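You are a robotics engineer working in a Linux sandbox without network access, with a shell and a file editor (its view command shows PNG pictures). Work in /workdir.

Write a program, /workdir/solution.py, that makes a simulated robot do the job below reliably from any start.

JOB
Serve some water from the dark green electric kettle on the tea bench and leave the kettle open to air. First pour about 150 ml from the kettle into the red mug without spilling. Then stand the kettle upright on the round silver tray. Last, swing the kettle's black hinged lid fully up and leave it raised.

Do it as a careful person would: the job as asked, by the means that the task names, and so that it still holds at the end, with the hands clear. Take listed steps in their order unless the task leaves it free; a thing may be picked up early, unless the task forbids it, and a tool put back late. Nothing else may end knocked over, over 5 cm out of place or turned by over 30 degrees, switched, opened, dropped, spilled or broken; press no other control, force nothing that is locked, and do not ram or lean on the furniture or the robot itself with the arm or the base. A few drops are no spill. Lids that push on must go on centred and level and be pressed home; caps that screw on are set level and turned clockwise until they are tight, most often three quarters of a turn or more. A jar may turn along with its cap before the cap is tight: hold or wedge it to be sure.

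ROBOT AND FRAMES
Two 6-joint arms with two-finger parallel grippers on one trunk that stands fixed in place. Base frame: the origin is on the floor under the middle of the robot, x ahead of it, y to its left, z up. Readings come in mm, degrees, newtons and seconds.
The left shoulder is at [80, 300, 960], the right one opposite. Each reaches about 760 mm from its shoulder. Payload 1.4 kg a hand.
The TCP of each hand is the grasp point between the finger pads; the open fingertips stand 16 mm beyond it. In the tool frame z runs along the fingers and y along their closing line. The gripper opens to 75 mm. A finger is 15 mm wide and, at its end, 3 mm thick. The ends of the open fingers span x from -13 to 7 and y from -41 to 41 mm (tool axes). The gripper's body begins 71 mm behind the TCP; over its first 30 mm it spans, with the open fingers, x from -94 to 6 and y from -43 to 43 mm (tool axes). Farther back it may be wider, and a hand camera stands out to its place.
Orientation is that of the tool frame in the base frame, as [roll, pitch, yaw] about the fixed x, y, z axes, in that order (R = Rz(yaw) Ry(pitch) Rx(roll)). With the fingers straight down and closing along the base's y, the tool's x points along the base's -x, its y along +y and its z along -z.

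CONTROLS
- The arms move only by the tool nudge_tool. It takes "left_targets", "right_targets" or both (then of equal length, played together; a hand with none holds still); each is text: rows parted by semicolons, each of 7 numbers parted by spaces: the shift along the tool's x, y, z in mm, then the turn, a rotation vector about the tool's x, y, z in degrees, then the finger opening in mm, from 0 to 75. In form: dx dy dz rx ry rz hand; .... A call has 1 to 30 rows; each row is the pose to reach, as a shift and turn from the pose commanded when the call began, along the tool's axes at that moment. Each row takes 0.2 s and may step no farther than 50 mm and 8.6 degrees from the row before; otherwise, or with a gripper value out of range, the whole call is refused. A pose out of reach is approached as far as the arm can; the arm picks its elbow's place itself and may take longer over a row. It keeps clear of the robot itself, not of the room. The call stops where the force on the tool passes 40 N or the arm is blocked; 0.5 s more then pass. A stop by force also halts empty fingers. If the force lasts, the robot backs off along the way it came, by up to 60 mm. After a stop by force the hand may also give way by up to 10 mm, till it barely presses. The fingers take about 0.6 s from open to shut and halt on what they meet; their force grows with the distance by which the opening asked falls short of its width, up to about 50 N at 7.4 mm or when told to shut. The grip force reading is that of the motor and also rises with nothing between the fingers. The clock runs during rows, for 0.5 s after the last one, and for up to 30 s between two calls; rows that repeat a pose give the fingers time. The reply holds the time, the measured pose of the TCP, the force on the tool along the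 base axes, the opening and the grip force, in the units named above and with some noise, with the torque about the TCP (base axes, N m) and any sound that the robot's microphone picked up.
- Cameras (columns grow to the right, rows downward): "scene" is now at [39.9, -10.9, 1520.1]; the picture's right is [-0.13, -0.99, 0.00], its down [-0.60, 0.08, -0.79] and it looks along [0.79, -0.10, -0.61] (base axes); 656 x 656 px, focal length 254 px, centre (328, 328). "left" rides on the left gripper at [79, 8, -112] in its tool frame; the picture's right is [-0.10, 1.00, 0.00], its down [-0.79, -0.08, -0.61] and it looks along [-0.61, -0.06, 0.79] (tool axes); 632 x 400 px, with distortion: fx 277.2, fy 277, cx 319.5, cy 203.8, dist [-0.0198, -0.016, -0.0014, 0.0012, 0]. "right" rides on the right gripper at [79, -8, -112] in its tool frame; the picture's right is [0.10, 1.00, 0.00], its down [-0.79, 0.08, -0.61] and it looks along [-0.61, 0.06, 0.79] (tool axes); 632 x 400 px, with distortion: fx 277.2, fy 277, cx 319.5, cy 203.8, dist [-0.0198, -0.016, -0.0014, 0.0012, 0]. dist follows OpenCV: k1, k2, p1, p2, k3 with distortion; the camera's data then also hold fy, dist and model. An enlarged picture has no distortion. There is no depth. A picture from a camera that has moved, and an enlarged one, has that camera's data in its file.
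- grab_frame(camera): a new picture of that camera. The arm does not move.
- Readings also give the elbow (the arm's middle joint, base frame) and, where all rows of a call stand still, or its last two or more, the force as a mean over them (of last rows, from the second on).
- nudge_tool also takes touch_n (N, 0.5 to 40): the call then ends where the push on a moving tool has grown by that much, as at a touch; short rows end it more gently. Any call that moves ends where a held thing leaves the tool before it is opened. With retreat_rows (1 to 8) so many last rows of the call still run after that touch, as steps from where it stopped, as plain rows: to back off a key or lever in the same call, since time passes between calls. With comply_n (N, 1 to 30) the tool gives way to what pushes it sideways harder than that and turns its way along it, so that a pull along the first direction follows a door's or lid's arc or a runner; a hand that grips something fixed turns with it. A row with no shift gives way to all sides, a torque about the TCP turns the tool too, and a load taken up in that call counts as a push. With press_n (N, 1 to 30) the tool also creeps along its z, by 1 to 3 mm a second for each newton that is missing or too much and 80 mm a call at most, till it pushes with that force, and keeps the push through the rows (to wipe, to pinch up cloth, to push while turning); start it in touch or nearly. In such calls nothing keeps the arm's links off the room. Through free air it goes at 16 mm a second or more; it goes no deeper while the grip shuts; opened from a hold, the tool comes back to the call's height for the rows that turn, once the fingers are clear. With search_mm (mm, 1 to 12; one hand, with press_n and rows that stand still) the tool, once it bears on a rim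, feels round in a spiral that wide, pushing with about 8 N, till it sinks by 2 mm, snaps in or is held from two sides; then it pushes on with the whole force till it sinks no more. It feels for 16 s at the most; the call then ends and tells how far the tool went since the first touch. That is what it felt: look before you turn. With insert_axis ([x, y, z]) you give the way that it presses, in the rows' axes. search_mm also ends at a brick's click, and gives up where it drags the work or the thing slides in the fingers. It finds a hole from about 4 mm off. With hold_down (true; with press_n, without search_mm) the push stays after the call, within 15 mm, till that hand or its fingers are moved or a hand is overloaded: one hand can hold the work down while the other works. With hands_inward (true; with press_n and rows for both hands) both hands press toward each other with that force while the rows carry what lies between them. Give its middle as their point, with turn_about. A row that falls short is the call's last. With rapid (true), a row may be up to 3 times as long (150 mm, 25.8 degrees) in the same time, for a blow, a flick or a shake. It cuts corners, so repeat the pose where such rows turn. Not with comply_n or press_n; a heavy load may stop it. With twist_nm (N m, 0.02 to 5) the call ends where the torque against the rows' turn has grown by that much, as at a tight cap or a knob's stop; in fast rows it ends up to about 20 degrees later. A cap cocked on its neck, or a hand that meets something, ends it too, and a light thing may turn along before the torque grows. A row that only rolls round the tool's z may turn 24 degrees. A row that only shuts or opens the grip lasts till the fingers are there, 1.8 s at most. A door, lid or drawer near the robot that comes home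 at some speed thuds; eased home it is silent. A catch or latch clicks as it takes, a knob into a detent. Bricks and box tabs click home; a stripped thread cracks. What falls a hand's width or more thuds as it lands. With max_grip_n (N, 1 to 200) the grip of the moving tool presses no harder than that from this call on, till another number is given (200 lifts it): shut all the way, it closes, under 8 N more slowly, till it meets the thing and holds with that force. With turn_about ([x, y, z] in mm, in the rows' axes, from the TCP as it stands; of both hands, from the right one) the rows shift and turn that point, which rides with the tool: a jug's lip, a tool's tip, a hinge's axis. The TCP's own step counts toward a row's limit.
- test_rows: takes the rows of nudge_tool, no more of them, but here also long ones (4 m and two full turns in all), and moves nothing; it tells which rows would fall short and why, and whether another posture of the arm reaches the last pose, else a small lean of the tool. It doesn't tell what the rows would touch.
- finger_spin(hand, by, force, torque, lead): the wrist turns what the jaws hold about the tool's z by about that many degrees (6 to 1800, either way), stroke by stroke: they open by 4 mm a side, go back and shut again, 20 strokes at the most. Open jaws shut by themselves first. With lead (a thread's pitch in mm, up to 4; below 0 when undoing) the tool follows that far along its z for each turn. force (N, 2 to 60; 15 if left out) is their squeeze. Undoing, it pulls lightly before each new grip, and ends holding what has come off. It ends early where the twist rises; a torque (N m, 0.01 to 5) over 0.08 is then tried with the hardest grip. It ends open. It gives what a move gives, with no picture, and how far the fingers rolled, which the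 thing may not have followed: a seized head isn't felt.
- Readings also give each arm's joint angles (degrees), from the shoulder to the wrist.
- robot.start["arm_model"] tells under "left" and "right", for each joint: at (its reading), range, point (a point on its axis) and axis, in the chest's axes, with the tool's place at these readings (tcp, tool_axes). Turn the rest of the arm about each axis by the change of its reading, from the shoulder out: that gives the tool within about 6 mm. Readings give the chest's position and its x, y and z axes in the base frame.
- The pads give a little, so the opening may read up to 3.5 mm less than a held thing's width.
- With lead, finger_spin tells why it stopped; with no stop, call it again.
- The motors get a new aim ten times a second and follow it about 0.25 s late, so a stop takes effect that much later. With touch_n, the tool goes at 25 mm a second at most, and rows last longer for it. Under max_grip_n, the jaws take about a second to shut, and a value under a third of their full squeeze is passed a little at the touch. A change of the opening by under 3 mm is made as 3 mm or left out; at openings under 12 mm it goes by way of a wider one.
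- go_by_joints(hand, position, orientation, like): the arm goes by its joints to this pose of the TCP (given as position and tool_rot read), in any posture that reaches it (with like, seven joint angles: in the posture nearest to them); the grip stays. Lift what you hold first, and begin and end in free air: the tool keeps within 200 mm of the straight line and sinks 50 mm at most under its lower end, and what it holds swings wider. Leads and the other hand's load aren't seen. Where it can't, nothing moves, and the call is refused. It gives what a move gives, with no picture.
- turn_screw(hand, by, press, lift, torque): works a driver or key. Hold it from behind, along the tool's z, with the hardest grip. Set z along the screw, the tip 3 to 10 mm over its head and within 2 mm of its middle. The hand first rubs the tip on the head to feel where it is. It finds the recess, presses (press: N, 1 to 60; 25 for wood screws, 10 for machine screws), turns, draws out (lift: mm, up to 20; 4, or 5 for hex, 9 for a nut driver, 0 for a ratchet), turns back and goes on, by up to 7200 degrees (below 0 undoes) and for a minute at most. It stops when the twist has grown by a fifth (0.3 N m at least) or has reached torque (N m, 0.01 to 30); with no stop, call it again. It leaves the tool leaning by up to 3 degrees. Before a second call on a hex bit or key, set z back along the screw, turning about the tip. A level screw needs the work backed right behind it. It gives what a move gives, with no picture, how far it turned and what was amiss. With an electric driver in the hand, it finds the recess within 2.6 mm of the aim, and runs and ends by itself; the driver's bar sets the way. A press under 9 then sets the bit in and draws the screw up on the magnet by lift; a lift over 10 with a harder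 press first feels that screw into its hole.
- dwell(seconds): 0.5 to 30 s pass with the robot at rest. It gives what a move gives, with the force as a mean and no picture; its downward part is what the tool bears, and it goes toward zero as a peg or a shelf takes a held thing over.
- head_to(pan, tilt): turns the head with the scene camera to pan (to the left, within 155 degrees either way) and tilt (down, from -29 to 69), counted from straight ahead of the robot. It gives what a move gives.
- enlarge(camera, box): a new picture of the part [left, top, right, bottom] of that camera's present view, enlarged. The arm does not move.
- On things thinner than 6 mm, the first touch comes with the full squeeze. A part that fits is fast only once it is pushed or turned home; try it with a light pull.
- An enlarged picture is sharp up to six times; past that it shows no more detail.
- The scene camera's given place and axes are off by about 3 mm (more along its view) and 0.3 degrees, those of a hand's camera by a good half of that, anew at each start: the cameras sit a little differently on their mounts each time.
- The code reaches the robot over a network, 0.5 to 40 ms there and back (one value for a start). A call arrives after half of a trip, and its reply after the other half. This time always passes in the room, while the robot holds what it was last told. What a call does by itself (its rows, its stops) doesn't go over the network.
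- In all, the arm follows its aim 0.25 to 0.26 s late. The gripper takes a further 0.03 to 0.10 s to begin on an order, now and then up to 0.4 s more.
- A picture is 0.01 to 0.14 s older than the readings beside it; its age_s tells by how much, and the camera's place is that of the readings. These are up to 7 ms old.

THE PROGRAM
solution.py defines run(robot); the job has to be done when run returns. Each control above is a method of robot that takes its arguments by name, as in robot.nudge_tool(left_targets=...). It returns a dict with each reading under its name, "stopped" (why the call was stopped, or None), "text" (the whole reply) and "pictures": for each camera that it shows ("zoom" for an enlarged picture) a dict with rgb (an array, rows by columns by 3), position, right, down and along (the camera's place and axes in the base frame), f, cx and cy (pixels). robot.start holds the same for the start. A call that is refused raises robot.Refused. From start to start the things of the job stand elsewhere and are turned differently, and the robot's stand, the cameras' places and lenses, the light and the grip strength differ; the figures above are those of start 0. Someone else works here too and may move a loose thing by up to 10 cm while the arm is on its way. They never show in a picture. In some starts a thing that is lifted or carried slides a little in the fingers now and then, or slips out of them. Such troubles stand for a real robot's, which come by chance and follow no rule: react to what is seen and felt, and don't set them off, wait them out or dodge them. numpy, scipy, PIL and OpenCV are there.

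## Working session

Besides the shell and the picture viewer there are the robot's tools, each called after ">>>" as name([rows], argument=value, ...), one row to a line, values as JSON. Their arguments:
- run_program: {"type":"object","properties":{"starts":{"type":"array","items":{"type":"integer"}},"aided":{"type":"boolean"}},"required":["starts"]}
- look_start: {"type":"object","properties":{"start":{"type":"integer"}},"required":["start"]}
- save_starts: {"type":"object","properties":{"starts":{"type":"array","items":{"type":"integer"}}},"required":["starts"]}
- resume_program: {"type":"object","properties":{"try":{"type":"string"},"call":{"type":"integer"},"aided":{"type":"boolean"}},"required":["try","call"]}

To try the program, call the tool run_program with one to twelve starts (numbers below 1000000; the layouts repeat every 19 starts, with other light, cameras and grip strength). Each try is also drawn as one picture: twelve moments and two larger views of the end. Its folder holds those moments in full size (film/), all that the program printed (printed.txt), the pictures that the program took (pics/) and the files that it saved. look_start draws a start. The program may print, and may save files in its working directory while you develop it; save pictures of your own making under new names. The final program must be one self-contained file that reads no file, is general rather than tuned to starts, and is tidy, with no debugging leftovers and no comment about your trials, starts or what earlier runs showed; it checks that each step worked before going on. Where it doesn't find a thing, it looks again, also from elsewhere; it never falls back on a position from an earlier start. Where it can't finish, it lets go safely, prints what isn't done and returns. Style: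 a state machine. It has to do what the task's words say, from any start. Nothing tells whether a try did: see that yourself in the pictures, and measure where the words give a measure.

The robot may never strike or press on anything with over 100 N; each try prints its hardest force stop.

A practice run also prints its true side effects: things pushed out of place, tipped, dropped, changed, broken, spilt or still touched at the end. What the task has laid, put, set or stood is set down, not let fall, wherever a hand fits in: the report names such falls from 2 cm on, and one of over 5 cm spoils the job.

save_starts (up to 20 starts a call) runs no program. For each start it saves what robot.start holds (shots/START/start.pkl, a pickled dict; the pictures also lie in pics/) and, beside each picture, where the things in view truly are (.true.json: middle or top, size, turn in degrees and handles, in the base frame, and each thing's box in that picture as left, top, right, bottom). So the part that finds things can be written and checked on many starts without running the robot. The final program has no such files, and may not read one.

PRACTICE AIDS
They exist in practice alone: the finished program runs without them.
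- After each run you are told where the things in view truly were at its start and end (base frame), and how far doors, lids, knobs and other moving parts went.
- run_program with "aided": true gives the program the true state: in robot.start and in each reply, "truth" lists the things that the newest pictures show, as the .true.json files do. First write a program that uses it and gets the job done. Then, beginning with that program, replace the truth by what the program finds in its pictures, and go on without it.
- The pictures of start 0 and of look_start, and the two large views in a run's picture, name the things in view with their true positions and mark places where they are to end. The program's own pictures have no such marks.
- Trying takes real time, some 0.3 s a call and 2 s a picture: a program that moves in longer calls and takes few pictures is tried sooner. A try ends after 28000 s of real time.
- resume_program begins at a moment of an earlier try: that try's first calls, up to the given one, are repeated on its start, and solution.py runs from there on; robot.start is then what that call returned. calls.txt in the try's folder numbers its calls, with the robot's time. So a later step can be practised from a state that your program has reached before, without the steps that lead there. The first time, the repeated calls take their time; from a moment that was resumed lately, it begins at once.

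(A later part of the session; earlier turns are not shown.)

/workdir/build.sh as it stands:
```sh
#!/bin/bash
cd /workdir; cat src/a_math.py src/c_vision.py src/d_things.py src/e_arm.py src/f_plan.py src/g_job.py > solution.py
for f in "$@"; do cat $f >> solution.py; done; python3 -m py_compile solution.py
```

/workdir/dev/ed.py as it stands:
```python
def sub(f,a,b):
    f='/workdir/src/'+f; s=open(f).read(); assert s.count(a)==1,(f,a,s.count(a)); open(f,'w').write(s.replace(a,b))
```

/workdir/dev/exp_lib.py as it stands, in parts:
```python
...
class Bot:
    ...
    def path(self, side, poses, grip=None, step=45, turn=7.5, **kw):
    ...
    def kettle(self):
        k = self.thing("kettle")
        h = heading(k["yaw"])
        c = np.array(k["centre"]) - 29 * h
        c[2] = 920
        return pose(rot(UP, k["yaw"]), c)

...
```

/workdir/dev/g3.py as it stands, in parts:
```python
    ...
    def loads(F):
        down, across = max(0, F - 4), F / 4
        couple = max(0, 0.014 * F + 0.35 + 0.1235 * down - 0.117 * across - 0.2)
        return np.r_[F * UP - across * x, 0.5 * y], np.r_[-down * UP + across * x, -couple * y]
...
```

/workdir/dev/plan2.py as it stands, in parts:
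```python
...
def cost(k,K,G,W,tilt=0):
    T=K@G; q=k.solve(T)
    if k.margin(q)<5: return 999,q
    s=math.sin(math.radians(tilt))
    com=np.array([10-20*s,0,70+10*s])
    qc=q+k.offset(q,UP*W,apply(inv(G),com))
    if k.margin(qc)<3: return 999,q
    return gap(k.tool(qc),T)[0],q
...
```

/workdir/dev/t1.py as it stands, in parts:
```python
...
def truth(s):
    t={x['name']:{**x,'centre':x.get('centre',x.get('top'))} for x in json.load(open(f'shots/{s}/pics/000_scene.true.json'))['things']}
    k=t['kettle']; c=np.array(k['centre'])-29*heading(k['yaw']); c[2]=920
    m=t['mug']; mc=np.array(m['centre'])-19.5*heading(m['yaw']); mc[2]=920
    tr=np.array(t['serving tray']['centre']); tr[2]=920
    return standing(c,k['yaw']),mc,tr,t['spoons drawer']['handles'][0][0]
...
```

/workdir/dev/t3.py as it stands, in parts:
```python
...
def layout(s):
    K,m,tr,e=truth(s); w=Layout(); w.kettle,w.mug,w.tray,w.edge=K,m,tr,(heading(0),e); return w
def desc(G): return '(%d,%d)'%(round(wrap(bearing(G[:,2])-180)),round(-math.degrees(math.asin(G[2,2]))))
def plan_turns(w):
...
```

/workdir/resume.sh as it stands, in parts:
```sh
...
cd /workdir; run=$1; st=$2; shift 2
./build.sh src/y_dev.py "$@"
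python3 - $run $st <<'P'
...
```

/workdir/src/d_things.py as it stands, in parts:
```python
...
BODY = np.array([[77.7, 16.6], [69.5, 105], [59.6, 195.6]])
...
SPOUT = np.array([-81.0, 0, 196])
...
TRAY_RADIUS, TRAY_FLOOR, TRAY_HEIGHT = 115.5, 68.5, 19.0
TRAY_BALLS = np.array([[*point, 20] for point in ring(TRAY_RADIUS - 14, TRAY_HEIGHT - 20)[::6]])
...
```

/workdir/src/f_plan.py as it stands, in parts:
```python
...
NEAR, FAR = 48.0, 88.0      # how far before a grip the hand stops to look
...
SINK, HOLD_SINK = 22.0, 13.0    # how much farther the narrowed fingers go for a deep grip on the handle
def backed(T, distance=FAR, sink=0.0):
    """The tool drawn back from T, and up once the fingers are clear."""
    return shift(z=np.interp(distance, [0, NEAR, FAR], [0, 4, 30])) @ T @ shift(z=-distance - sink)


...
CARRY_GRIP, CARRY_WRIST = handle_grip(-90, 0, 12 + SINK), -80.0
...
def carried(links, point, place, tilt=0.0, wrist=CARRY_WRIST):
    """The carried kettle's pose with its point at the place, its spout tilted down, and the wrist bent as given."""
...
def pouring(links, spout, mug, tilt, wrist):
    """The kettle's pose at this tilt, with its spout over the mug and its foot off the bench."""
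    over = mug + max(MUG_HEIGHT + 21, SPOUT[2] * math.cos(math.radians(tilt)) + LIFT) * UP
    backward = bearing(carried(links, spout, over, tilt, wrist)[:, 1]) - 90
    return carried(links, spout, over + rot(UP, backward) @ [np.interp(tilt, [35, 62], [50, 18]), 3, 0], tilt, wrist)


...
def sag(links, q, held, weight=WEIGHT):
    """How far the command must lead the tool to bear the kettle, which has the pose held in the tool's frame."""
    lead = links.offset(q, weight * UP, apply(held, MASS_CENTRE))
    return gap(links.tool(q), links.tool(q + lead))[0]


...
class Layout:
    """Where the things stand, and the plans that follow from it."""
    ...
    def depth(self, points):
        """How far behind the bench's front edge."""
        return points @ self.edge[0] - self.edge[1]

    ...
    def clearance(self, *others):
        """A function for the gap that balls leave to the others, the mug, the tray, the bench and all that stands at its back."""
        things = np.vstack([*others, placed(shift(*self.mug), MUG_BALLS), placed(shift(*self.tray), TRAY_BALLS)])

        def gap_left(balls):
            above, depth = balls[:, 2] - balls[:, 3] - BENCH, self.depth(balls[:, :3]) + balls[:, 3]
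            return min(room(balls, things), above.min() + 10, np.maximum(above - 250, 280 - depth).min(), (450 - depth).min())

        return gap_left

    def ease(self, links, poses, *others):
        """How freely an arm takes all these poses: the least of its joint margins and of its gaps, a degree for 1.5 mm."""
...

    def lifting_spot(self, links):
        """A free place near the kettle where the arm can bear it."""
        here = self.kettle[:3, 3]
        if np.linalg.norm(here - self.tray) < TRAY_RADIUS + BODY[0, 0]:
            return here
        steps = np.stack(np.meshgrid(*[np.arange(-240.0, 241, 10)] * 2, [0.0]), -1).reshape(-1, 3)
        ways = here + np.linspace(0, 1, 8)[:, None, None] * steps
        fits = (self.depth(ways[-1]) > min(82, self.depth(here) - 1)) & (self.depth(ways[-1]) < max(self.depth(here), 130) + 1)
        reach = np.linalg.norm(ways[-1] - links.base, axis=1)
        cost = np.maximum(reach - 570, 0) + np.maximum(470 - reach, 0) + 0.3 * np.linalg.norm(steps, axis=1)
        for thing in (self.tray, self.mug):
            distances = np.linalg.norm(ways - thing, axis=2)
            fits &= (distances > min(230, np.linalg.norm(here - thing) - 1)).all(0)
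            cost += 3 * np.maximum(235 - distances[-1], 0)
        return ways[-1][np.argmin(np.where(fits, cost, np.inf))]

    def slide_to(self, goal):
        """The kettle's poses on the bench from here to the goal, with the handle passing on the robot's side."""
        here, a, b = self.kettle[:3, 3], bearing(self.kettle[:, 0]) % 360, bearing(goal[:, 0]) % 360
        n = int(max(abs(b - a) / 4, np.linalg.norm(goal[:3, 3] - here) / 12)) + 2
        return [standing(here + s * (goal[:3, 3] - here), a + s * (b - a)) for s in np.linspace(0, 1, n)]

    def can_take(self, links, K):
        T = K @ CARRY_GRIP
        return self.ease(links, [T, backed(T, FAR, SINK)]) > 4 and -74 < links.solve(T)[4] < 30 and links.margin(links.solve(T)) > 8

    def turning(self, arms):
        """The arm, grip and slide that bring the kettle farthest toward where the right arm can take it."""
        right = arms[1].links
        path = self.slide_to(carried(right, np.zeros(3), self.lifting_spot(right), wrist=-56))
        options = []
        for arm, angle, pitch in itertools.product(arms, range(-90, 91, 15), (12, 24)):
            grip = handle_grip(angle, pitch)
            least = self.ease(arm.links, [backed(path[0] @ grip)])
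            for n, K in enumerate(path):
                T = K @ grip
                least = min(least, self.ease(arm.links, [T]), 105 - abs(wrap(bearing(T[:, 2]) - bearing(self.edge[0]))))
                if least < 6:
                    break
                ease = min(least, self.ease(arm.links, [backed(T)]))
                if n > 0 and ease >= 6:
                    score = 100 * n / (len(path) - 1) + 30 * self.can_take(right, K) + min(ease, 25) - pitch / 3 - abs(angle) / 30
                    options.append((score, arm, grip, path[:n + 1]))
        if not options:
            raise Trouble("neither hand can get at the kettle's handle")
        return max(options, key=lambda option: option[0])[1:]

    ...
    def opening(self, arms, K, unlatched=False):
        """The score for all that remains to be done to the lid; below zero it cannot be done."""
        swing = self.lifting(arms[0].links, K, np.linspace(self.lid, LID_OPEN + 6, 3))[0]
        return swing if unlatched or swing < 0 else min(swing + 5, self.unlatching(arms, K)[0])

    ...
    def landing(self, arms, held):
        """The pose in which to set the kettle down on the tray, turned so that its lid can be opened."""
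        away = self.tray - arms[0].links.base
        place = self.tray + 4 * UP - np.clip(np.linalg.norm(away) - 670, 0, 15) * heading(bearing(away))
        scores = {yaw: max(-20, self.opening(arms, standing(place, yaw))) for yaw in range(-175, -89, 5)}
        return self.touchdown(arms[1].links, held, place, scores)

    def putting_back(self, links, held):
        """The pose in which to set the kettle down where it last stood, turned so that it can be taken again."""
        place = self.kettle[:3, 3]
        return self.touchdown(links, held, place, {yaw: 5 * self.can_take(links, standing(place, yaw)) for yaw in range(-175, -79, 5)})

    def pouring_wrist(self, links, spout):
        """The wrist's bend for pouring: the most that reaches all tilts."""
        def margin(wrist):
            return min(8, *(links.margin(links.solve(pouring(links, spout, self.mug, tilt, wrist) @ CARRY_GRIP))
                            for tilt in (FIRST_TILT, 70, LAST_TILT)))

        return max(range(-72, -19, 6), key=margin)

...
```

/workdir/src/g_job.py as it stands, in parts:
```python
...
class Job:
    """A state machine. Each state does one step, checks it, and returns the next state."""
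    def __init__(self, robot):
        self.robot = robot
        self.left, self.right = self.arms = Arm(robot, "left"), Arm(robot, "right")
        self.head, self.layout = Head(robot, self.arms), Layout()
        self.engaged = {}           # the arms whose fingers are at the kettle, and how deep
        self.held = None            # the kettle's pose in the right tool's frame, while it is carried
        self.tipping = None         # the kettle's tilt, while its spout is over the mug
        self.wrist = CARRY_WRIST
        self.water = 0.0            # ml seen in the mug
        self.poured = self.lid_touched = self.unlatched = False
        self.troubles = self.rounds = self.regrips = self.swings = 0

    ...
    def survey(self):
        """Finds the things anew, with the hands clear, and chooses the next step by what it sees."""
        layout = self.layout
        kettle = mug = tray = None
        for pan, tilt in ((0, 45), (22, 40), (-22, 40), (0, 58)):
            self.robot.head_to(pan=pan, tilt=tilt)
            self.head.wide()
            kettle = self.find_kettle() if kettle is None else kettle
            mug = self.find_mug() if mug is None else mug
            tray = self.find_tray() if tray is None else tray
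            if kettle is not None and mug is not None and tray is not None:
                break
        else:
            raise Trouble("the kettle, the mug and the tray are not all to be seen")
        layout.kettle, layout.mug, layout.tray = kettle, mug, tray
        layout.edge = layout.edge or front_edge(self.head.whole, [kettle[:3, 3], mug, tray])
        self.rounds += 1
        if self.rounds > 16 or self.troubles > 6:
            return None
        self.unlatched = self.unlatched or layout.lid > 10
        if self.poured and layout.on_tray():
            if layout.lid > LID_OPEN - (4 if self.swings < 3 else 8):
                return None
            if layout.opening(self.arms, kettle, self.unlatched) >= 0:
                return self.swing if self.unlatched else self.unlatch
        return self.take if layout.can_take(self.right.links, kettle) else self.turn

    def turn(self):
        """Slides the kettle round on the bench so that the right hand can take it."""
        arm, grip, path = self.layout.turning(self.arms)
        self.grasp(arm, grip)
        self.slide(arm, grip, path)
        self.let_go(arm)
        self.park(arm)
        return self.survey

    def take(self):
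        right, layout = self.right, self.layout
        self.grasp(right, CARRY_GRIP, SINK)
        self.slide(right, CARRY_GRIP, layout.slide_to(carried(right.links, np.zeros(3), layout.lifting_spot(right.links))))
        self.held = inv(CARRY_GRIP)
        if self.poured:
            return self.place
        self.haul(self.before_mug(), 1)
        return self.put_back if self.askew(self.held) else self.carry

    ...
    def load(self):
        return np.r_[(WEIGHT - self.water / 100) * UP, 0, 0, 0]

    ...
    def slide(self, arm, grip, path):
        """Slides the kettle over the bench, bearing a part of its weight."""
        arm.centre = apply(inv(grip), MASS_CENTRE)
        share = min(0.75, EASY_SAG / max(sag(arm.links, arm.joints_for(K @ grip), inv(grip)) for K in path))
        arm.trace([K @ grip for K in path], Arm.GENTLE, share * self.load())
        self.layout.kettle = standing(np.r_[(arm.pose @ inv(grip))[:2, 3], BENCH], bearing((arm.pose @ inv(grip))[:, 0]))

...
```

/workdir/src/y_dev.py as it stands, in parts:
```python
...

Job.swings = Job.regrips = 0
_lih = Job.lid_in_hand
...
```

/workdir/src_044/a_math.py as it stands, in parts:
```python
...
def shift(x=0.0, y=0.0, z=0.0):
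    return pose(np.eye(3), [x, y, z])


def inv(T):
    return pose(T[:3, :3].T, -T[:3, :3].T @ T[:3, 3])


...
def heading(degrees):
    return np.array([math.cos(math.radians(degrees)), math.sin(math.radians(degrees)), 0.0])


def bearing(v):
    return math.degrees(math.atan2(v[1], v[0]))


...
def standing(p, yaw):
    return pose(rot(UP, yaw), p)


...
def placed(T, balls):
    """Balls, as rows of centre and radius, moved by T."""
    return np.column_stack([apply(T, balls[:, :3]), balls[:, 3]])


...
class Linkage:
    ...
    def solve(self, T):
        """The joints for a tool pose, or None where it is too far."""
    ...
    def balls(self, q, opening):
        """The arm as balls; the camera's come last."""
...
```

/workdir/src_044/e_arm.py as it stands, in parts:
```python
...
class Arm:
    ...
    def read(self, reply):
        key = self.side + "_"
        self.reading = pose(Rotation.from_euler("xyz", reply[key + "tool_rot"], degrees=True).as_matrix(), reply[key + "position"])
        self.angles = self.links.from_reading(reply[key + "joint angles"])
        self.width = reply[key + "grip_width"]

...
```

```bash
cd /workdir; ./sm 048; ./lg 048_start142 "==|JOLT|NEAR|fingers 0|Troub|STOP" 190 | head -70
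```

```text
048_start134 L1 take reco take carr | pours 0 []  | tugs 0 | minfit 0.45@13 line_up |  41 61.3 end trueK [486.9 16.7 999.2] yaw -118 lean 9.8 lid -0.0
048_start137 L4 turn reco turn turn turn take carr | pours 0 []  | tugs 0 | minfit 0.47@12 line_up |  106 162.4 end trueK [ 475.4 10.4 1026.2] yaw -113 lean 11.8 lid -0.0
048_start140 L7 turn reco turn take carr | pours 0 []  | tugs 0 | minfit 0.55@11 line_up |  58 93.1 end trueK [ 541.9 -66.6 1095. ] yaw -126 lean 18.1 lid -0.0
048_start142 L9 turn reco turn turn turn turn turn turn turn turn turn turn turn turn turn turn turn | pours 0 []  | tugs 0 | minfit 0.51@10 line_up |  352 528.8 end trueK [449.4 209.9 920. ] yaw -88 lean 0.1 lid -0.0
 0 0.0 == prepare trueK [443.6 221.1 920. ] yaw 92 lean 0.1 lid -0.0
 2 7.7 == survey trueK [443.6 221.1 920. ] yaw 92 lean 0.1 lid -0.0
 5 8.8 NEAR [443. 222.7 918.2] vs true [-0.6 1.5 -1.8] [-0.2 -0.2 -0.3] False
 7 8.8 JOLT kettle [10.4 69.2 0. ]
 7 8.8 == turn trueK [443.6 221.1 920. ] yaw 92 lean 0.1 lid -0.0
 10 15.9 == recover trueK [443.6 221.1 920. ] yaw 92 lean 0.1 lid -0.0
 12 20.8 == survey trueK [443.6 221.1 920. ] yaw 92 lean 0.1 lid -0.0
 15 21.8 NEAR [442.9 222.6 920. ] vs true [-0.7 1.5 0.1] [-0.2 -0.2 -0.2] False
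 17 21.8 == turn trueK [443.6 221.1 920. ] yaw 92 lean 0.1 lid -0.0
 33 41.2 fingers 0.0 left pos [445.5 342. 1040.9] err [0.1 -1.7 -2.1]  lag 2 w 24.1 F 53  trueK [449.6 215.1 924.8] yaw 97 lean 3.9 lid -0.0
 40 57.1 == survey trueK [439.3 220.4 920.1] yaw 144 lean 0.1 lid -0.0
 43 58.1 NEAR [440.4 222.9 920.4] vs true [1.1 2.5 0.3] [-0.6 0. -0.7] False
 45 58.1 == turn trueK [439.3 220.4 920.1] yaw 144 lean 0.1 lid -0.0
 56 77.3 fingers 0.0 right pos [348.3 301.9 1042.2] err [1. 1.9 -2.6]  lag 6 w 24.1 F 53  trueK [439.9 220.2 920.5] yaw 144 lean 0.4 lid -0.0
 62 95.2 == survey trueK [427.2 207. 920.1] yaw -146 lean 0.1 lid -0.0
 65 96.2 NEAR [427.9 212.7 920.5] vs true [0.7 5.7 0.4] [-0.4 0.7 -0.1] False
 67 96.2 == turn trueK [427.2 207. 920.1] yaw -146 lean 0.1 lid -0.0
 79 114.7 fingers 0.0 right pos [330.2 146.4 1042. ] err [-1. 1.2 -1.3]  lag 4 w 21.8 F 53  trueK [427.5 206.1 920.7] yaw -146 lean 0.6 lid -0.0
 85 131.6 == survey trueK [459.2 185.1 920. ] yaw -96 lean 0.1 lid -0.0
 88 132.6 NEAR [458.5 192.4 919.8] vs true [-0.7 7.2 -0.2] [0.1 0.6 -0.2] False
 90 132.6 == turn trueK [459.2 185.1 920. ] yaw -96 lean 0.1 lid -0.0
 99 148.9 fingers 0.0 right pos [448.2 75.6 1045.2] err [0.3 0.3 1.1]  lag 4 w 21.8 F 53  trueK [459.6 185.1 920. ] yaw -95 lean 0.0 lid -0.0
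 105 163.5 == survey trueK [458.1 202.9 920. ] yaw -91 lean 0.1 lid -0.0
 108 164.5 NEAR [456.7 209.9 920.1] vs true [-1.4 6.9 0.1] [0. 0.7 -0.3] False
 110 164.5 == turn trueK [458.1 202.9 920. ] yaw -91 lean 0.1 lid -0.0
 120 181.5 fingers 0.0 right pos [456.8 92.7 1043.8] err [0.4 0.3 -0.5]  lag 4 w 21.4 F 52  trueK [458.5 202.6 920.1] yaw -90 lean 0.1 lid -0.0
 126 196.1 == survey trueK [455.5 205.1 920. ] yaw -90 lean 0.0 lid -0.0
 129 197.1 NEAR [453.9 211.7 920.4] vs true [-1.7 6.6 0.4] [0.1 0.5 -0.3] False
 131 197.1 == turn trueK [455.5 205.1 920. ] yaw -90 lean 0.0 lid -0.0
 142 215.1 fingers 0.0 right pos [455.9 95.4 1046. ] err [0.2 1.2 1.4]  lag 5 w 21.8 F 53  trueK [455.5 205.1 920. ] yaw -90 lean 0.0 lid -0.0
 148 229.7 == survey trueK [453.3 208.1 920. ] yaw -89 lean 0.0 lid -0.0
 151 230.7 NEAR [451.7 214.6 920.4] vs true [-1.6 6.5 0.4] [0.1 0.7 -0.3] False
 153 230.7 == turn trueK [453.3 208.1 920. ] yaw -89 lean 0.0 lid -0.0
 164 248.6 fingers 0.0 right pos [454.2 98.6 1047. ] err [0.2 1.4 2.4]  lag 5 w 21.8 F 53  trueK [453.8 207.1 920. ] yaw -89 lean 0.1 lid -0.0
 170 263.2 == survey trueK [453.5 207.2 920. ] yaw -89 lean 0.0 lid -0.0
 173 264.2 NEAR [451.9 214. 920.4] vs true [-1.6 6.8 0.4] [0.1 0.6 -0.1] False
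 175 264.2 == turn trueK [453.5 207.2 920. ] yaw -89 lean 0.0 lid -0.0
 185 281.5 fingers 0.0 right pos [456.7 96.9 1045.3] err [0.6 0.3 0.7]  lag 4 w 21.8 F 53  trueK [453.8 206.4 920. ] yaw -88 lean 0.0 lid -0.0
 191 296.1 == survey trueK [449.8 211.6 920.1] yaw -89 lean 0.1 lid -0.0
 194 297.1 NEAR [448.5 218.4 920.3] vs true [-1.3 6.9 0.2] [0.1 0.5 -0. ] False
 196 297.1 == turn trueK [449.8 211.6 920.1] yaw -89 lean 0.1 lid -0.0
 207 314.9 fingers 0.0 right pos [453.9 101.2 1045.5] err [1. 0.2 1. ]  lag 5 w 21.8 F 53  trueK [450.1 211.6 920.1] yaw -88 lean 0.1 lid -0.0
 213 329.2 == survey trueK [449.7 211.1 920. ] yaw -89 lean 0.1 lid -0.0
 216 330.2 NEAR [448.4 217.6 920.3] vs true [-1.3 6.5 0.3] [0.2 0.5 -0.2] False
 218 330.2 == turn trueK [449.7 211.1 920. ] yaw -89 lean 0.1 lid -0.0
 229 348.2 fingers 0.0 right pos [453.1 101.7 1044.8] err [0.4 1.5 0.3]  lag 3 w 21.8 F 53  trueK [450.2 210.4 920.1] yaw -88 lean 0.1 lid -0.0
 235 362.3 == survey trueK [450.5 208.9 920. ] yaw -89 lean 0.1 lid -0.0
 238 363.3 NEAR [448.7 215.7 920.4] vs true [-1.8 6.8 0.4] [0.1 0.6 -0.1] False
 240 363.3 == turn trueK [450.5 208.9 920. ] yaw -89 lean 0.1 lid -0.0
 250 380.4 fingers 0.0 right pos [452.3 99.5 1044.2] err [-0.5 1.2 -0.4]  lag 3 w 21.4 F 53  trueK [450.6 208.6 920. ] yaw -88 lean 0.0 lid -0.0
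 256 394.5 == survey trueK [450.8 208.1 920. ] yaw -89 lean 0.1 lid -0.0
 259 395.5 NEAR [449.3 214.9 920.3] vs true [-1.5 6.8 0.3] [0.1 0.6 -0.1] False
 261 395.5 == turn trueK [450.8 208.1 920. ] yaw -89 lean 0.1 lid -0.0
 272 412.9 fingers 0.0 right pos [453.6 97.9 1045.7] err [0.4 0.4 1.1]  lag 4 w 21.8 F 53  trueK [451. 207.8 920.1] yaw -88 lean 0.1 lid -0.0
 278 427.0 == survey trueK [450.2 210.4 920. ] yaw -88 lean 0.0 lid -0.0
 281 428.0 NEAR [448.5 217.2 920.5] vs true [-1.7 6.8 0.5] [0.2 0.7 -0.3] False
 283 428.0 == turn trueK [450.2 210.4 920. ] yaw -88 lean 0.0 lid -0.0
 297 447.7 fingers 0.0 right pos [453.7 100.2 1044.8] err [0.6 0.4 0.1]  lag 5 w 21.8 F 53  trueK [450.4 210.1 920. ] yaw -88 lean 0.0 lid -0.0
 303 461.8 == survey trueK [450.1 209.6 920.1] yaw -88 lean 0.1 lid -0.0
 306 462.8 NEAR [448.7 216.1 920.3] vs true [-1.4 6.5 0.2] [0.2 0.5 -0.2] False
 308 462.8 == turn trueK [450.1 209.6 920.1] yaw -88 lean 0.1 lid -0.0
 320 480.7 fingers 0.0 right pos [453.6 100.3 1044.5] err [0. 1.5 0.1]  lag 3 w 21.4 F 53  trueK [450.4 209.1 920. ] yaw -88 lean 0.0 lid -0.0
 326 495.3 == survey trueK [449.7 207.9 920. ] yaw -89 lean 0.1 lid -0.0
 329 496.3 NEAR [448.1 214.5 920.4] vs true [-1.6 6.6 0.4] [0.1 0.7 -0.2] False
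 331 496.3 == turn trueK [449.7 207.9 920. ] yaw -89 lean 0.1 lid -0.0
 341 513.1 fingers 0.0 right pos [452. 98.6 1044.3] err [0. 1.5 -0.3]  lag 3 w 21.8 F 54  trueK [450. 207.5 920.1] yaw -88 lean 0.1 lid -0.0
 347 527.8 == survey trueK [449.4 209.9 920. ] yaw -88 lean 0.1 lid -0.0
 350 528.8 NEAR [447.6 216.7 920.5] vs true [-1.8 6.8 0.6] [0.2 0.7 -0.2] False
```

```bash
cd /workdir && cat dev/t1.py; cat > /tmp/b.py <<'E'
import sys; sys.argv=['x']
exec(open('/workdir/dev/t3.py').read())
C=[pickle.loads(c) for c in pickle.load(open('runs/048_start142/ckpt.pkl','rb'))]
for c in [c for c in C if c['state']=='turn'][3:9]:
    w=Layout(); vars(w).update(c['layout']); K=w.kettle; T=K@CARRY_GRIP
    g=w.clearance()
    print(K[:3,3],round(bearing(K[:,0])),'edge',w.edge[0],w.edge[1],'depth %.0f'%w.depth(K[:3,3]),'tray',w.tray,'spot',w.lifting_spot(RL),'goalyaw %.0f'%bearing(carried(RL,np.zeros(3),w.lifting_spot(RL),wrist=-56)[:,0]))
    for P in (T,backed(T,FAR,SINK)):
        q=RL.solve(P); print('   ',q,'margin %.1f gap %.1f'%(RL.margin(q),g(RL.balls(q,54))))
E
python3 /tmp/b.py
```

```text
exec(open('/workdir/dev/vlib.py').read())
def truth(s):
    t={x['name']:{**x,'centre':x.get('centre',x.get('top'))} for x in json.load(open(f'shots/{s}/pics/000_scene.true.json'))['things']}
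    k=t['kettle']; c=np.array(k['centre'])-29*heading(k['yaw']); c[2]=920
    m=t['mug']; mc=np.array(m['centre'])-19.5*heading(m['yaw']); mc[2]=920
    tr=np.array(t['serving tray']['centre']); tr[2]=920
    return standing(c,k['yaw']),mc,tr,t['spoons drawer']['handles'][0][0]
if __name__=='__main__':
  for s in range(19):
    K,m,tr,e=truth(s); c=loadpic(f'shots/{s}/pics/000_scene'); v=View(c,NONE); t=time.time()
    k=patches(v,GREEN,BENCH+85,3000,60000); mm=patches(v,RED,BENCH+45,1500,14000); r=round_places(v); n,o=front_edge(v,[K[:3,3],m,tr])
    print(s,[(p-K[:3,3])[:2].round() for p in k],'|',[(p-m)[:2].round() for p in mm],'|',(r[0]-tr)[:2],'| edge',bearing(n).__round__(1),round(o-e),'%.1fs'%(time.time()-t))
  ims=[]
  for s in (19,24,32,33):
    d=pickle.load(open(f'runs/025_start{s}/data.pkl','rb'))
    print([x['axis'] for x in d['truth'] if 'spoons' in x['name']])
    for name,model,T in (('mug',mug_model,d['M']),('tray',tray_model,standing([*d['tray'][:2],920],0))):
        c=d['pics'][name]; v=View(c,NONE); T2,a,n=fit([v],model,shift(8,8)@T,spread([15,15,3],[.5,.5,.1])); print(name,T2[:3,3]-T[:3,3],a,n,agreement(v,model,T2))
        if s in(19,33): ims.append(overlay(c,v,[(model,T2)],2))
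  sheet(ims,2,800)
[427.9 212.7 920.5] -146 edge [1. 0. 0.] 347.4884647160189 depth 80 tray [435.7 -16.5 920. ] spot [427.9 222.7 920.5] goalyaw -87Traceback (most recent call last):
  File "/tmp/b.py", line 9, in <module>
    q=RL.solve(P); print('   ',q,'margin %.1f gap %.1f'%(RL.margin(q),g(RL.balls(q,54))))
                                                                        ~~~~~~~~^^^^^^
  File "<string>", line 181, in balls
  File "<string>", line 126, in chain
TypeError: 'NoneType' object is not subscriptable
```

```bash
cd /workdir && sed -i 's/\[3:9\]/[4:9]/' /tmp/b.py && python3 /tmp/b.py; python3 - <<'E'
import sys; sys.argv=['x']
exec(open('/workdir/dev/t3.py').read())
for s in range(19):
    K,m,t,e=truth(s); print(s,'K',K[:2,3].round(),round(bearing(K[:,0])),'mug',m[:2].round(),'tray',t[:2],'edge',e,'K-tray %.0f'%np.linalg.norm(K[:3,3]-t))
E
```

```text
[458.5 192.4 919.8] -96 edge [1. 0. 0.] 347.4884647160189 depth 111 tray [435.7 -16.6 920. ] spot [438.5 222.4 919.8] goalyaw -88
    [ 56.6  30.7  95.8 -36.5 -62.6  -2.8] margin 25.4 gap 2.6
    [ 70.   20.3 103.8 -34.1 -76.   -2.8] margin 12.0 gap 49.9
[456.7 209.9 920.1] -91 edge [1. 0. 0.] 347.4884647160189 depth 109 tray [435.7 -16.6 920. ] spot [436.7 219.9 920.1] goalyaw -88
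    [ 56.1  32.4  92.9 -35.3 -57.1  -2.8] margin 30.9 gap 1.9
    [ 68.8  20.  104.2 -34.2 -69.8  -2.8] margin 18.2 gap 50.2
[453.9 211.7 920.4] -90 edge [1. 0. 0.] 347.4884647160189 depth 106 tray [435.8 -16.7 920. ] spot [433.9 221.7 920.4] goalyaw -88
    [ 56.1  32.2  93.1 -35.4 -56.1  -2.8] margin 31.9 gap 2.6
    [ 68.7  19.5 104.8 -34.3 -68.7  -2.8] margin 19.3 gap 50.5
[451.7 214.6 920.4] -90 edge [1. 0. 0.] 347.4884647160189 depth 104 tray [435.8 -16.6 920. ] spot [431.7 224.6 920.4] goalyaw -88
    [ 56.5  32.5  92.8 -35.2 -56.3  -2.8] margin 31.7 gap 4.3
    [ 69.1  19.7 104.5 -34.2 -68.9  -2.8] margin 19.1 gap 50.5
[451.9 214.  920.4] -89 edge [1. 0. 0.] 347.4884647160189 depth 104 tray [435.8 -16.6 920. ] spot [431.9 224.  920.4] goalyaw -88
    [ 56.1  32.3  93.1 -35.4 -54.9  -2.8] margin 33.1 gap 2.3
    [ 68.6  19.  105.5 -34.5 -67.4  -2.8] margin 20.6 gap 50.5
0 K [593. 154.] -174 mug [ 596. -361.] tray [ 531. -153.] edge 450.0 K-tray 313
1 K [550. 178.] -90 mug [ 536. -327.] tray [550. -60.] edge 350.0 K-tray 238
2 K [567. 256.] -88 mug [ 625. -318.] tray [ 572. -102.] edge 450.0 K-tray 358
3 K [624. 216.] -179 mug [ 657. -201.] tray [611.  -8.] edge 450.0 K-tray 224
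4 K [503. 154.] 91 mug [ 565. -284.] tray [550. -60.] edge 350.0 K-tray 219
5 K [485. 235.] -163 mug [ 520. -336.] tray [494. -93.] edge 350.0 K-tray 329
6 K [500. 228.] -90 mug [ 491. -257.] tray [500. -10.] edge 300.0 K-tray 238
7 K [554. 275.] -178 mug [ 580. -288.] tray [650. -60.] edge 450.0 K-tray 349
8 K [466. 253.] 166 mug [ 484. -290.] tray [ 488. -102.] edge 350.0 K-tray 356
9 K [444. 221.] 92 mug [ 504. -245.] tray [438. -21.] edge 350.0 K-tray 242
10 K [531. 142.] -174 mug [ 545. -344.] tray [ 600. -110.] edge 400.0 K-tray 261
11 K [550. 128.] -90 mug [ 516. -388.] tray [ 550. -110.] edge 350.0 K-tray 238
12 K [597. 184.] 176 mug [ 616. -411.] tray [ 610. -148.] edge 450.0 K-tray 332
13 K [550. 178.] -90 mug [ 516. -333.] tray [ 426. -117.] edge 350.0 K-tray 320
14 K [435. 216.] -95 mug [ 417. -314.] tray [422. -88.] edge 300.0 K-tray 304
15 K [482. 154.] -178 mug [ 497. -283.] tray [550. -60.] edge 350.0 K-tray 225
16 K [550. 178.] -90 mug [ 523. -314.] tray [550. -60.] edge 350.0 K-tray 238
17 K [435. 220.] 169 mug [ 478. -279.] tray [500. -60.] edge 300.0 K-tray 288
18 K [567. 232.] 164 mug [ 556. -320.] tray [597. -14.] edge 450.0 K-tray 248
```

```bash
cd /workdir && cat > dev/fz.py <<'E'
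import sys; ARG=sys.argv[1:]; sys.argv=['x']
exec(open('/workdir/dev/t3.py').read())
import collections
def world(s,rng,move):
    K,m,tr,e=truth(s); base=[K[:3,3].copy(),m,tr]; R=[100,62,116]
    for _ in range(200):
        P=[p.copy() for p in base]
        if move is None: break
        P[move]+=rng.uniform(40,100)*heading(rng.uniform(0,360))
        if all(np.linalg.norm(P[move]-P[j])>R[move]+R[j] for j in range(3) if j!=move) and e+[78,45,90][move]<P[move][0]<e+260: break
    w=Layout(); n=lambda:np.r_[rng.normal(0,3,2),0]
    w.kettle,w.mug,w.tray,w.edge=standing(P[0]+n(),bearing(K[:,0])+rng.normal(0,2)),P[1]+n(),P[2]+n(),(heading(0),e+rng.normal(0,3))
    return w
def sim(w,rng):
    n=0
    while not w.can_take(RL,w.kettle):
        n+=1
        if n>7: return 'LIVELOCK %s %d'%(w.kettle[:2,3].round(),bearing(w.kettle[:,0])),n
        try: arm,G,path=w.turning(arms)
        except Trouble: return 'NOHAND %s %d'%(w.kettle[:2,3].round(),bearing(w.kettle[:,0])),n
        K=path[-1]; w.kettle=standing(K[:3,3]+np.r_[rng.normal(0,7,2),0],bearing(K[:,0])+rng.normal(0,3))
    H=inv(CARRY_GRIP); path=w.slide_to(carried(RL,np.zeros(3),w.lifting_spot(RL))); e=w.ease(RL,[K@CARRY_GRIP for K in path])
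    if min(RL.margin(RL.solve(K@CARRY_GRIP)) for K in path)<0: return 'SLIDE-REACH',n
    if e<-6: return 'SLIDE-HIT %d'%e,n
    w.kettle=path[-1]
    if sag(RL,RL.solve(w.kettle@CARRY_GRIP),H)>100: return 'SAG',n
    wr=w.pouring_wrist(RL,SPOUT)
    if min(RL.margin(RL.solve(pouring(RL,SPOUT,w.mug,t,wr)@CARRY_GRIP)) for t in (52,70,98))<2: return 'POUR %s'%w.mug[:2].round(),n
    try: K=w.landing(arms,H)
    except Trouble: return 'LAND %s'%w.tray[:2].round(),n
    w.kettle=K
    if w.opening(arms,K)<0: return 'OPEN %s'%w.tray[:2].round(),n
    return 'ok',n
if __name__=='x' and ARG:
  move=None if ARG[0]=='n' else int(ARG[0]); C=collections.Counter(); T=[]
  for s in range(19):
    for t in range(int(ARG[1])):
        rng=np.random.default_rng([s,t]); w=world(s,rng,move); r,n=sim(w,rng); C[r.split()[0]]+=1; T.append(n)
        if r!='ok': print(s,t,r,n,flush=True)
  print(move,dict(C),'turns',np.bincount(T))
E
(time python3 dev/fz.py n 8) > /tmp/f_n.txt 2>&1 & (time python3 dev/fz.py 0 8) > /tmp/f_0.txt 2>&1; wait; cat /tmp/f_n.txt /tmp/f_0.txt
```

```text
None {'ok': 152} turns [56 54 29 10  3]

real	1m12.078s
user	1m11.032s
sys	0m0.114s
11 1 NOHAND [598. 109.] -89 1
13 0 NOHAND [609. 106.] -87 1
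0 {'ok': 150, 'NOHAND': 2} turns [36 69 31 15  1]

real	1m12.364s
user	1m11.456s
sys	0m0.077s
```

```bash
cd /workdir && python3 - <<'E'
exec(open('dev/ed.py').read())
sub('f_plan.py','''    def lifting_spot(self, links):
        """A free place near the kettle where the arm can bear it."""
        here = self.kettle[:3, 3]
        if np.linalg.norm(here - self.tray) < TRAY_RADIUS + BODY[0, 0]:
            return here
''','''    def lifting_spots(self, links):
        """Free places near the kettle where the arm can bear it, the best first."""
        here = self.kettle[:3, 3]
        if np.linalg.norm(here - self.tray) < TRAY_RADIUS + BODY[0, 0]:
            return [here]
''')
sub('f_plan.py','''        return ways[-1][np.argmin(np.where(fits, cost, np.inf))]
''','''        return ways[-1][fits][np.argsort(cost[fits])]
''')
sub('f_plan.py','''    def can_take(self, links, K):
        T = K @ CARRY_GRIP
        return self.ease(links, [T, backed(T, FAR, SINK)]) > 4 and -74 < links.solve(T)[4] < 30 and links.margin(links.solve(T)) > 8
''','''    def taking(self, links, K):
        """How freely the arm can take the kettle at K to carry it; below zero it should not."""
        T = K @ CARRY_GRIP
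        ease, q = self.ease(links, [T, backed(T, FAR, SINK)]), links.solve(T)
        return ease - 4 if q is None else min(ease - 4, links.margin(q) - 8, q[4] + 74, 30 - q[4])
''')
sub('f_plan.py','''        path = self.slide_to(carried(right, np.zeros(3), self.lifting_spot(right), wrist=-56))
''','''        goals = [carried(right, np.zeros(3), spot, wrist=-56) for spot in self.lifting_spots(right)[:120]]
        path = self.slide_to(max(goals, key=lambda K: min(self.taking(right, K), 2)))
''')
sub('f_plan.py','30 * self.can_take(right, K)','30 * (self.taking(right, K) > 0)')
sub('f_plan.py','5 * self.can_take(links, standing(place, yaw))','5 * (self.taking(links, standing(place, yaw)) > 0)')
sub('f_plan.py','''placed(shift(*self.tray), TRAY_BALLS)])
''','''placed(shift(*self.tray), TRAY_BALLS)])
        back = max(280, self.depth(self.kettle[:3, 3]) + 65)
''')
sub('f_plan.py','280 - depth','back - depth')
sub('g_job.py','''        return self.take if layout.can_take(self.right.links, kettle) else self.turn
''','''        return self.take if layout.taking(self.right.links, kettle) > -min(self.turns, 4) else self.turn
''')
sub('g_job.py','self.troubles = self.rounds = self.regrips','self.troubles = self.rounds = self.turns = self.regrips')
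sub('g_job.py','''        self.slide(arm, grip, path)
''','''        self.slide(arm, grip, path)
        self.turns += 1
''')
sub('g_job.py','layout.lifting_spot(right.links))','layout.lifting_spots(right.links)[0])')
sub('y_dev.py','Job.swings = Job.regrips = 0','Job.swings = Job.regrips = Job.turns = 0')
E
sed -i 's/w\.can_take(RL,w\.kettle)/(w.taking(RL,w.kettle)>0)/; s/w\.lifting_spot(RL)/w.lifting_spots(RL)[0]/g' dev/t3.py
sed -i 's/not w\.can_take(RL,w\.kettle)/w.taking(RL,w.kettle)<=-min(n,4)/; s/w\.lifting_spot(RL)/w.lifting_spots(RL)[0]/g' dev/fz.py
cat > /tmp/b.py <<'E'
import sys; sys.argv=['x']
exec(open('/workdir/dev/t3.py').read())
C=[pickle.loads(c) for c in pickle.load(open('runs/048_start142/ckpt.pkl','rb'))]
for c in [c for c in C if c['state']=='turn'][1:7]:
    w=Layout(); vars(w).update(c['layout']); K=w.kettle
    arm,G,path=w.turning(arms); P=path[-1]
    print(K[:3,3],round(bearing(K[:,0])),'taking %.1f'%w.taking(RL,K),'->',arm.side,desc(G),P[:3,3],round(bearing(P[:,0])),'%.1f'%w.taking(RL,P))
for s in range(19):
    w=layout(s); print(s,'%.1f'%w.taking(RL,w.kettle),plan_turns(w),'%.1f'%w.taking(RL,w.kettle))
E
python3 /tmp/b.py
```

```text
[442.9 222.6 920. ] 91 taking -103.0 -> left (61,25) [440.1 222.6 920. ] 143 -103.0
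[440.4 222.9 920.4] 143 taking -103.0 -> right (61,13) [434.9 222.9 920.4] -146 -103.0
[427.9 212.7 920.5] -146 taking -103.0 -> right (-15,27) [427.9 222.7 920.5] -87 7.3
[458.5 192.4 919.8] -96 taking -2.3 -> right (-15,15) [438.5 222.4 919.8] -88 4.2
[456.7 209.9 920.1] -91 taking -2.7 -> right (-15,15) [436.7 219.9 920.1] -88 4.7
[453.9 211.7 920.4] -90 taking -2.3 -> right (-15,15) [433.9 221.7 920.4] -88 6.2
0 -103.0  l(-76,25)->[533.  84.] -103 | take wr -55 spot [533.  84.] sag 81 ease 7 9.4
1 8.2  | take wr -44 spot [440. 158.] sag 79 ease 7 8.2
2 9.4  | take wr -46 spot [537. 136.] sag 86 ease 7 9.4
3 -103.0  l(-61,25)->[534. 216.] -95 | take wr -56 spot [534. 216.] sag 96 ease 7 9.4
4 -103.0  l(30,14)->[473. 150.] 165 r(30,14)->[447. 150.] -127 r(-15,15)->[437. 150.] -91 | take wr -56 spot [437. 150.] sag 77 ease 8 9.4
5 -103.0  r(0,15)->[435. 135.] -92 | take wr -55 spot [435. 135.] sag 76 ease 8 9.4
6 8.2  | take wr -52 spot [390. 208.] sag 80 ease 8 8.2
7 -103.0  l(-45,14)->[536. 158.] -107 | take wr -67 spot [536. 148.] sag 88 ease 7 3.8
8 -103.0  r(45,14)->[451. 193.] -143 l(-91,12)->[441. 133.] -93 | take wr -56 spot [441. 133.] sag 76 ease 8 9.4
9 -103.0  l(61,13)->[441. 221.] 138 r(76,13)->[441. 221.] -174 r(15,15)->[441. 221.] -96 | take wr -66 spot [441. 221.] sag 86 ease 7 4.3
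10 -103.0  r(0,15)->[491. 102.] -98 | take wr -55 spot [491. 102.] sag 78 ease 7 9.4
11 8.2  | take wr -40 spot [460. 108.] sag 75 ease 7 8.2
12 -103.0  l(-61,13)->[537.  84.] -103 | take wr -56 spot [537.  84.] sag 81 ease 7 9.4
13 9.4  | take wr -44 spot [440. 118.] sag 74 ease 7 9.4
14 5.4  | take wr -65 spot [385. 166.] sag 75 ease 8 5.4
15 -103.0  r(0,15)->[442. 154.] -92 | take wr -56 spot [442. 154.] sag 78 ease 7 9.4
16 8.2  | take wr -44 spot [440. 158.] sag 79 ease 7 8.2
17 -103.0  r(30,14)->[411. 184.] -127 r(-30,14)->[391. 164.] -87 | take wr -55 spot [391. 164.] sag 75 ease 8 9.4
18 -103.0  l(-30,14)->[544. 217.] -118 r(-30,14)->[534. 217.] -95 | take wr -55 spot [534. 217.] sag 96 ease 7 9.4
```

```bash
cd /workdir && awk '$1>=79 && $1<=150' runs/048_start142/log.txt | grep -E "mv right|fingers|==|line_up" | sed -E 's/ +/ /g; s/\[ /[/g' | cut -c1-230 | sed -n '1,34p'
```

```text
 79 114.7 fingers 0.0 right pos [330.2 146.4 1042. ] err [-1. 1.2 -1.3] dq [0.1 0.1 0. -0.2 0.7 -1.8] lag 4 w 21.8 F 53 load [0. 0. 0.] trueK [427.5 206.1 920.7] yaw -146 lean 0.6 lid -0.0
 80 115.4 mv right pos [329. 147.1 1041.6] err [-1.2 0.7 -0.4] dq [0.1 0. 0. 0. 0.4 -0.9] lag 2 w 21.8 F 53 load [0. 0. 0.] trueK [426.8 206.7 920.2] yaw -145 lean 0.2 lid -0.0
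 81 120.7 mv right pos [442.5 96.3 1041.5] err [7.6 -8.7 -1.9] dq [-0.5 -0.7 0.9 -0.1 -2.6 0.1] lag 58 w 21.1 F 53 load [0. 0. 4.9] trueK [458.4 184.5 921.5] yaw -97 lean 1.3 lid -0.0
 82 122.8 mv right pos [443.5 95. 1038.7] err [1. -1.3 -2.8] dq [-0.1 0.2 0. 0.3 -0.1 -0.6] lag 3 w 21.1 F 53 load [0. 0. 0.] trueK [458.6 184.7 921.2] yaw -96 lean 1.1 lid -0.0
 83 124.4 fingers 36.0 right pos [443.3 95. 1039.6] err [0.8 -1.3 -1.8] dq [-0.1 0.1 0. 0.3 -0.1 -0.5] lag 3 w 36.0 F 0 load [0. 0. 0.] trueK [459.2 185.1 920. ] yaw -96 lean 0.1 lid -0.0
 84 127.1 mv right pos [422.4 22.7 1103.5] err [1.3 1.4 -8.7] dq [0.1 0.7 0.6 -0.4 -0.4 0.5] lag 8 w 36.0 F 0 load [0. 0. 0.] 
 85 131.6 mv right pos [229.8 -501.7 1129.7] err [0.4 0.3 1.7] dq [0.1 0.3 -0.6 0.4 0. -0.3] lag 2 w 36.0 F 0 load [0. 0. 0.] 
 85 131.6 == survey trueK [459.2 185.1 920. ] yaw -96 lean 0.1 lid -0.0
 90 132.6 == turn trueK [459.2 185.1 920. ] yaw -96 lean 0.1 lid -0.0
 91 139.2 mv right pos [417.9 -6.8 1097.4] err [0.7 -2.8 1. ] dq [-0.3 -0.2 -0.1 0.5 -0.1 0.1] lag 4 w 52.4 F 0 load [0. 0. 0.] 
 92 140.0 mv right pos [417.3 -5. 1097.6] err [0.2 -1. 1.3] dq [-0.1 -0.1 -0.1 0.2 0. 0.1] lag 4 w 52.4 F 0 load [0. 0. 0.] 
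 93 140.0 fit line_up kettle 82/100 ev88 [460.2 207.6 906.8] moved 20/0.6 vs true [2.4 22.6 -12.9] [-0.6 -0.1 0.1]
 94 143.2 mv right pos [430.3 31.9 1066.1] err [-0.8 -0.2 5.9] dq [-0. -0.5 -0.2 0.1 0.2 -0.3] lag 7 w 52.4 F 0 load [0. 0. 0.] 
 95 143.9 mv right pos [430.8 32.5 1060.3] err [-0.3 0.4 0.1] dq [-0. 0.1 -0. -0.1 0.3 -0.3] lag 5 w 52.4 F 0 load [0. 0. 0.] 
 96 143.9 fit line_up kettle 84/100 ev114 [457. 186.5 924.5] moved 8/1.4 vs true [-2.5 4.3 7.3] [-0.3 -1.3 -0.6]
 97 146.6 mv right pos [444.9 74.3 1039.5] err [-3. -1.1 -4.5] dq [0.1 -0.3 1.1 -0.3 -0. 0. ] lag 4 w 52.4 F 0 load [0. 0. 0.] trueK [459.2 185.1 920. ] yaw -96 lean 0.1 lid -0.0
 98 147.3 mv right pos [448.2 75.6 1045.1] err [0.3 0.2 1. ] dq [-0. 0. -0.2 0.2 -0. 0.1] lag 4 w 52.4 F 0 load [0. 0. 0.] trueK [459.2 185.1 920. ] yaw -96 lean 0.1 lid -0.0
 99 148.9 fingers 0.0 right pos [448.2 75.6 1045.2] err [0.3 0.3 1.1] dq [-0. 0. -0.2 0.2 0.2 -0.6] lag 4 w 21.8 F 53 load [0. 0. 0.] trueK [459.6 185.1 920. ] yaw -95 lean 0.0 lid -0.0
 100 149.6 mv right pos [449.6 74.3 1045.2] err [1.4 -1.4 0. ] dq [-0.2 0. 0. 0. 0. -0.1] lag 2 w 21.8 F 53 load [0. 0. 0.] trueK [459.6 185.1 920. ] yaw -95 lean 0.0 lid -0.0
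 101 152.4 mv right pos [454.4 95.9 1049. ] err [10.5 -9.1 5. ] dq [-1. -0.8 0.5 -0.8 -1.8 0.3] lag 62 w 21.8 F 53 load [0. 0. 5.6] trueK [457.7 203.2 920.2] yaw -91 lean 0.3 lid -0.0
 102 154.7 mv right pos [454.9 95. 1047.1] err [0.5 -1. -1.9] dq [-0.1 0.1 0. 0.3 0. -0.2] lag 3 w 21.8 F 53 load [0. 0. 0.] trueK [458.1 202.6 920.3] yaw -91 lean 0.2 lid -0.0
 103 156.2 fingers 36.0 right pos [455.3 95.1 1047.2] err [0.9 -0.9 -1.7] dq [-0.1 0.1 0.1 0. -0.1 -0.1] lag 2 w 35.7 F 0 load [0. 0. 0.] trueK [458.1 202.9 920. ] yaw -91 lean 0.1 lid -0.0
 104 159.0 mv right pos [431.1 15.3 1095.1] err [0.8 1.2 -5.5] dq [0.2 0.5 0.2 -0. -0.4 0.3] lag 6 w 35.7 F 0 load [0. 0. 0.] 
 105 163.5 mv right pos [230.7 -504.3 1132. ] err [1.2 -2.3 3.9] dq [-0.7 0.6 -0.4 -0.7 1. -0.5] lag 5 w 35.7 F 0 load [0. 0. 0.] 
 105 163.5 == survey trueK [458.1 202.9 920. ] yaw -91 lean 0.1 lid -0.0
 110 164.5 == turn trueK [458.1 202.9 920. ] yaw -91 lean 0.1 lid -0.0
 111 171.5 mv right pos [432.4 8.4 1097.4] err [-0.3 -2.2 0.7] dq [-0.1 -0.4 0.1 0.5 -0.5 0.3] lag 3 w 51.7 F 0 load [0. 0. 0.] 
 112 172.2 mv right pos [432.3 9.8 1097.6] err [-0.4 -0.8 0.9] dq [-0.1 -0.2 0.2 -0.2 0.1 0.3] lag 3 w 51.7 F 0 load [0. 0. 0.] 
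 113 172.2 fit line_up kettle 81/100 ev89 [458.4 216.1 916.5] moved 7/0.8 vs true [0.7 11.7 -4.9] [-0. 0.7 0.2]
 114 175.0 mv right pos [442.6 47.8 1067.5] err [-0.8 -0. 6.9] dq [-0.1 -0.4 -0.6 0.5 0.6 -0.6] lag 8 w 51.7 F 0 load [0. 0. 0.] 
 115 175.7 mv right pos [442.7 48.4 1062.4] err [-0.8 0.6 1.9] dq [0. -0.1 -0. -0.2 0.3 -0.1] lag 8 w 51.7 F 0 load [0. 0. 0.] 
 116 176.4 mv right pos [443.5 48.1 1061.4] err [0.1 0.3 0.9] dq [0. -0. -0. -0.2 -0. -0. ] lag 8 w 51.7 F 0 load [0. 0. 0.] 
 117 176.4 fit line_up kettle 83/100 ev106 [455.3 204.1 923.6] moved 7/0.8 vs true [-3.7 2.9 5.2] [-0.1 -0.7 -0.6]
 118 179.0 mv right pos [454.9 89. 1037.1] err [-1.5 -3.3 -7.3] dq [-0.2 -0.1 1.4 -0.5 0.1 0.2] lag 5 w 51.7 F 0 load [0. 0. 0.] trueK [458.1 202.9 920. ] yaw -91 lean 0.1 lid -0.0
```

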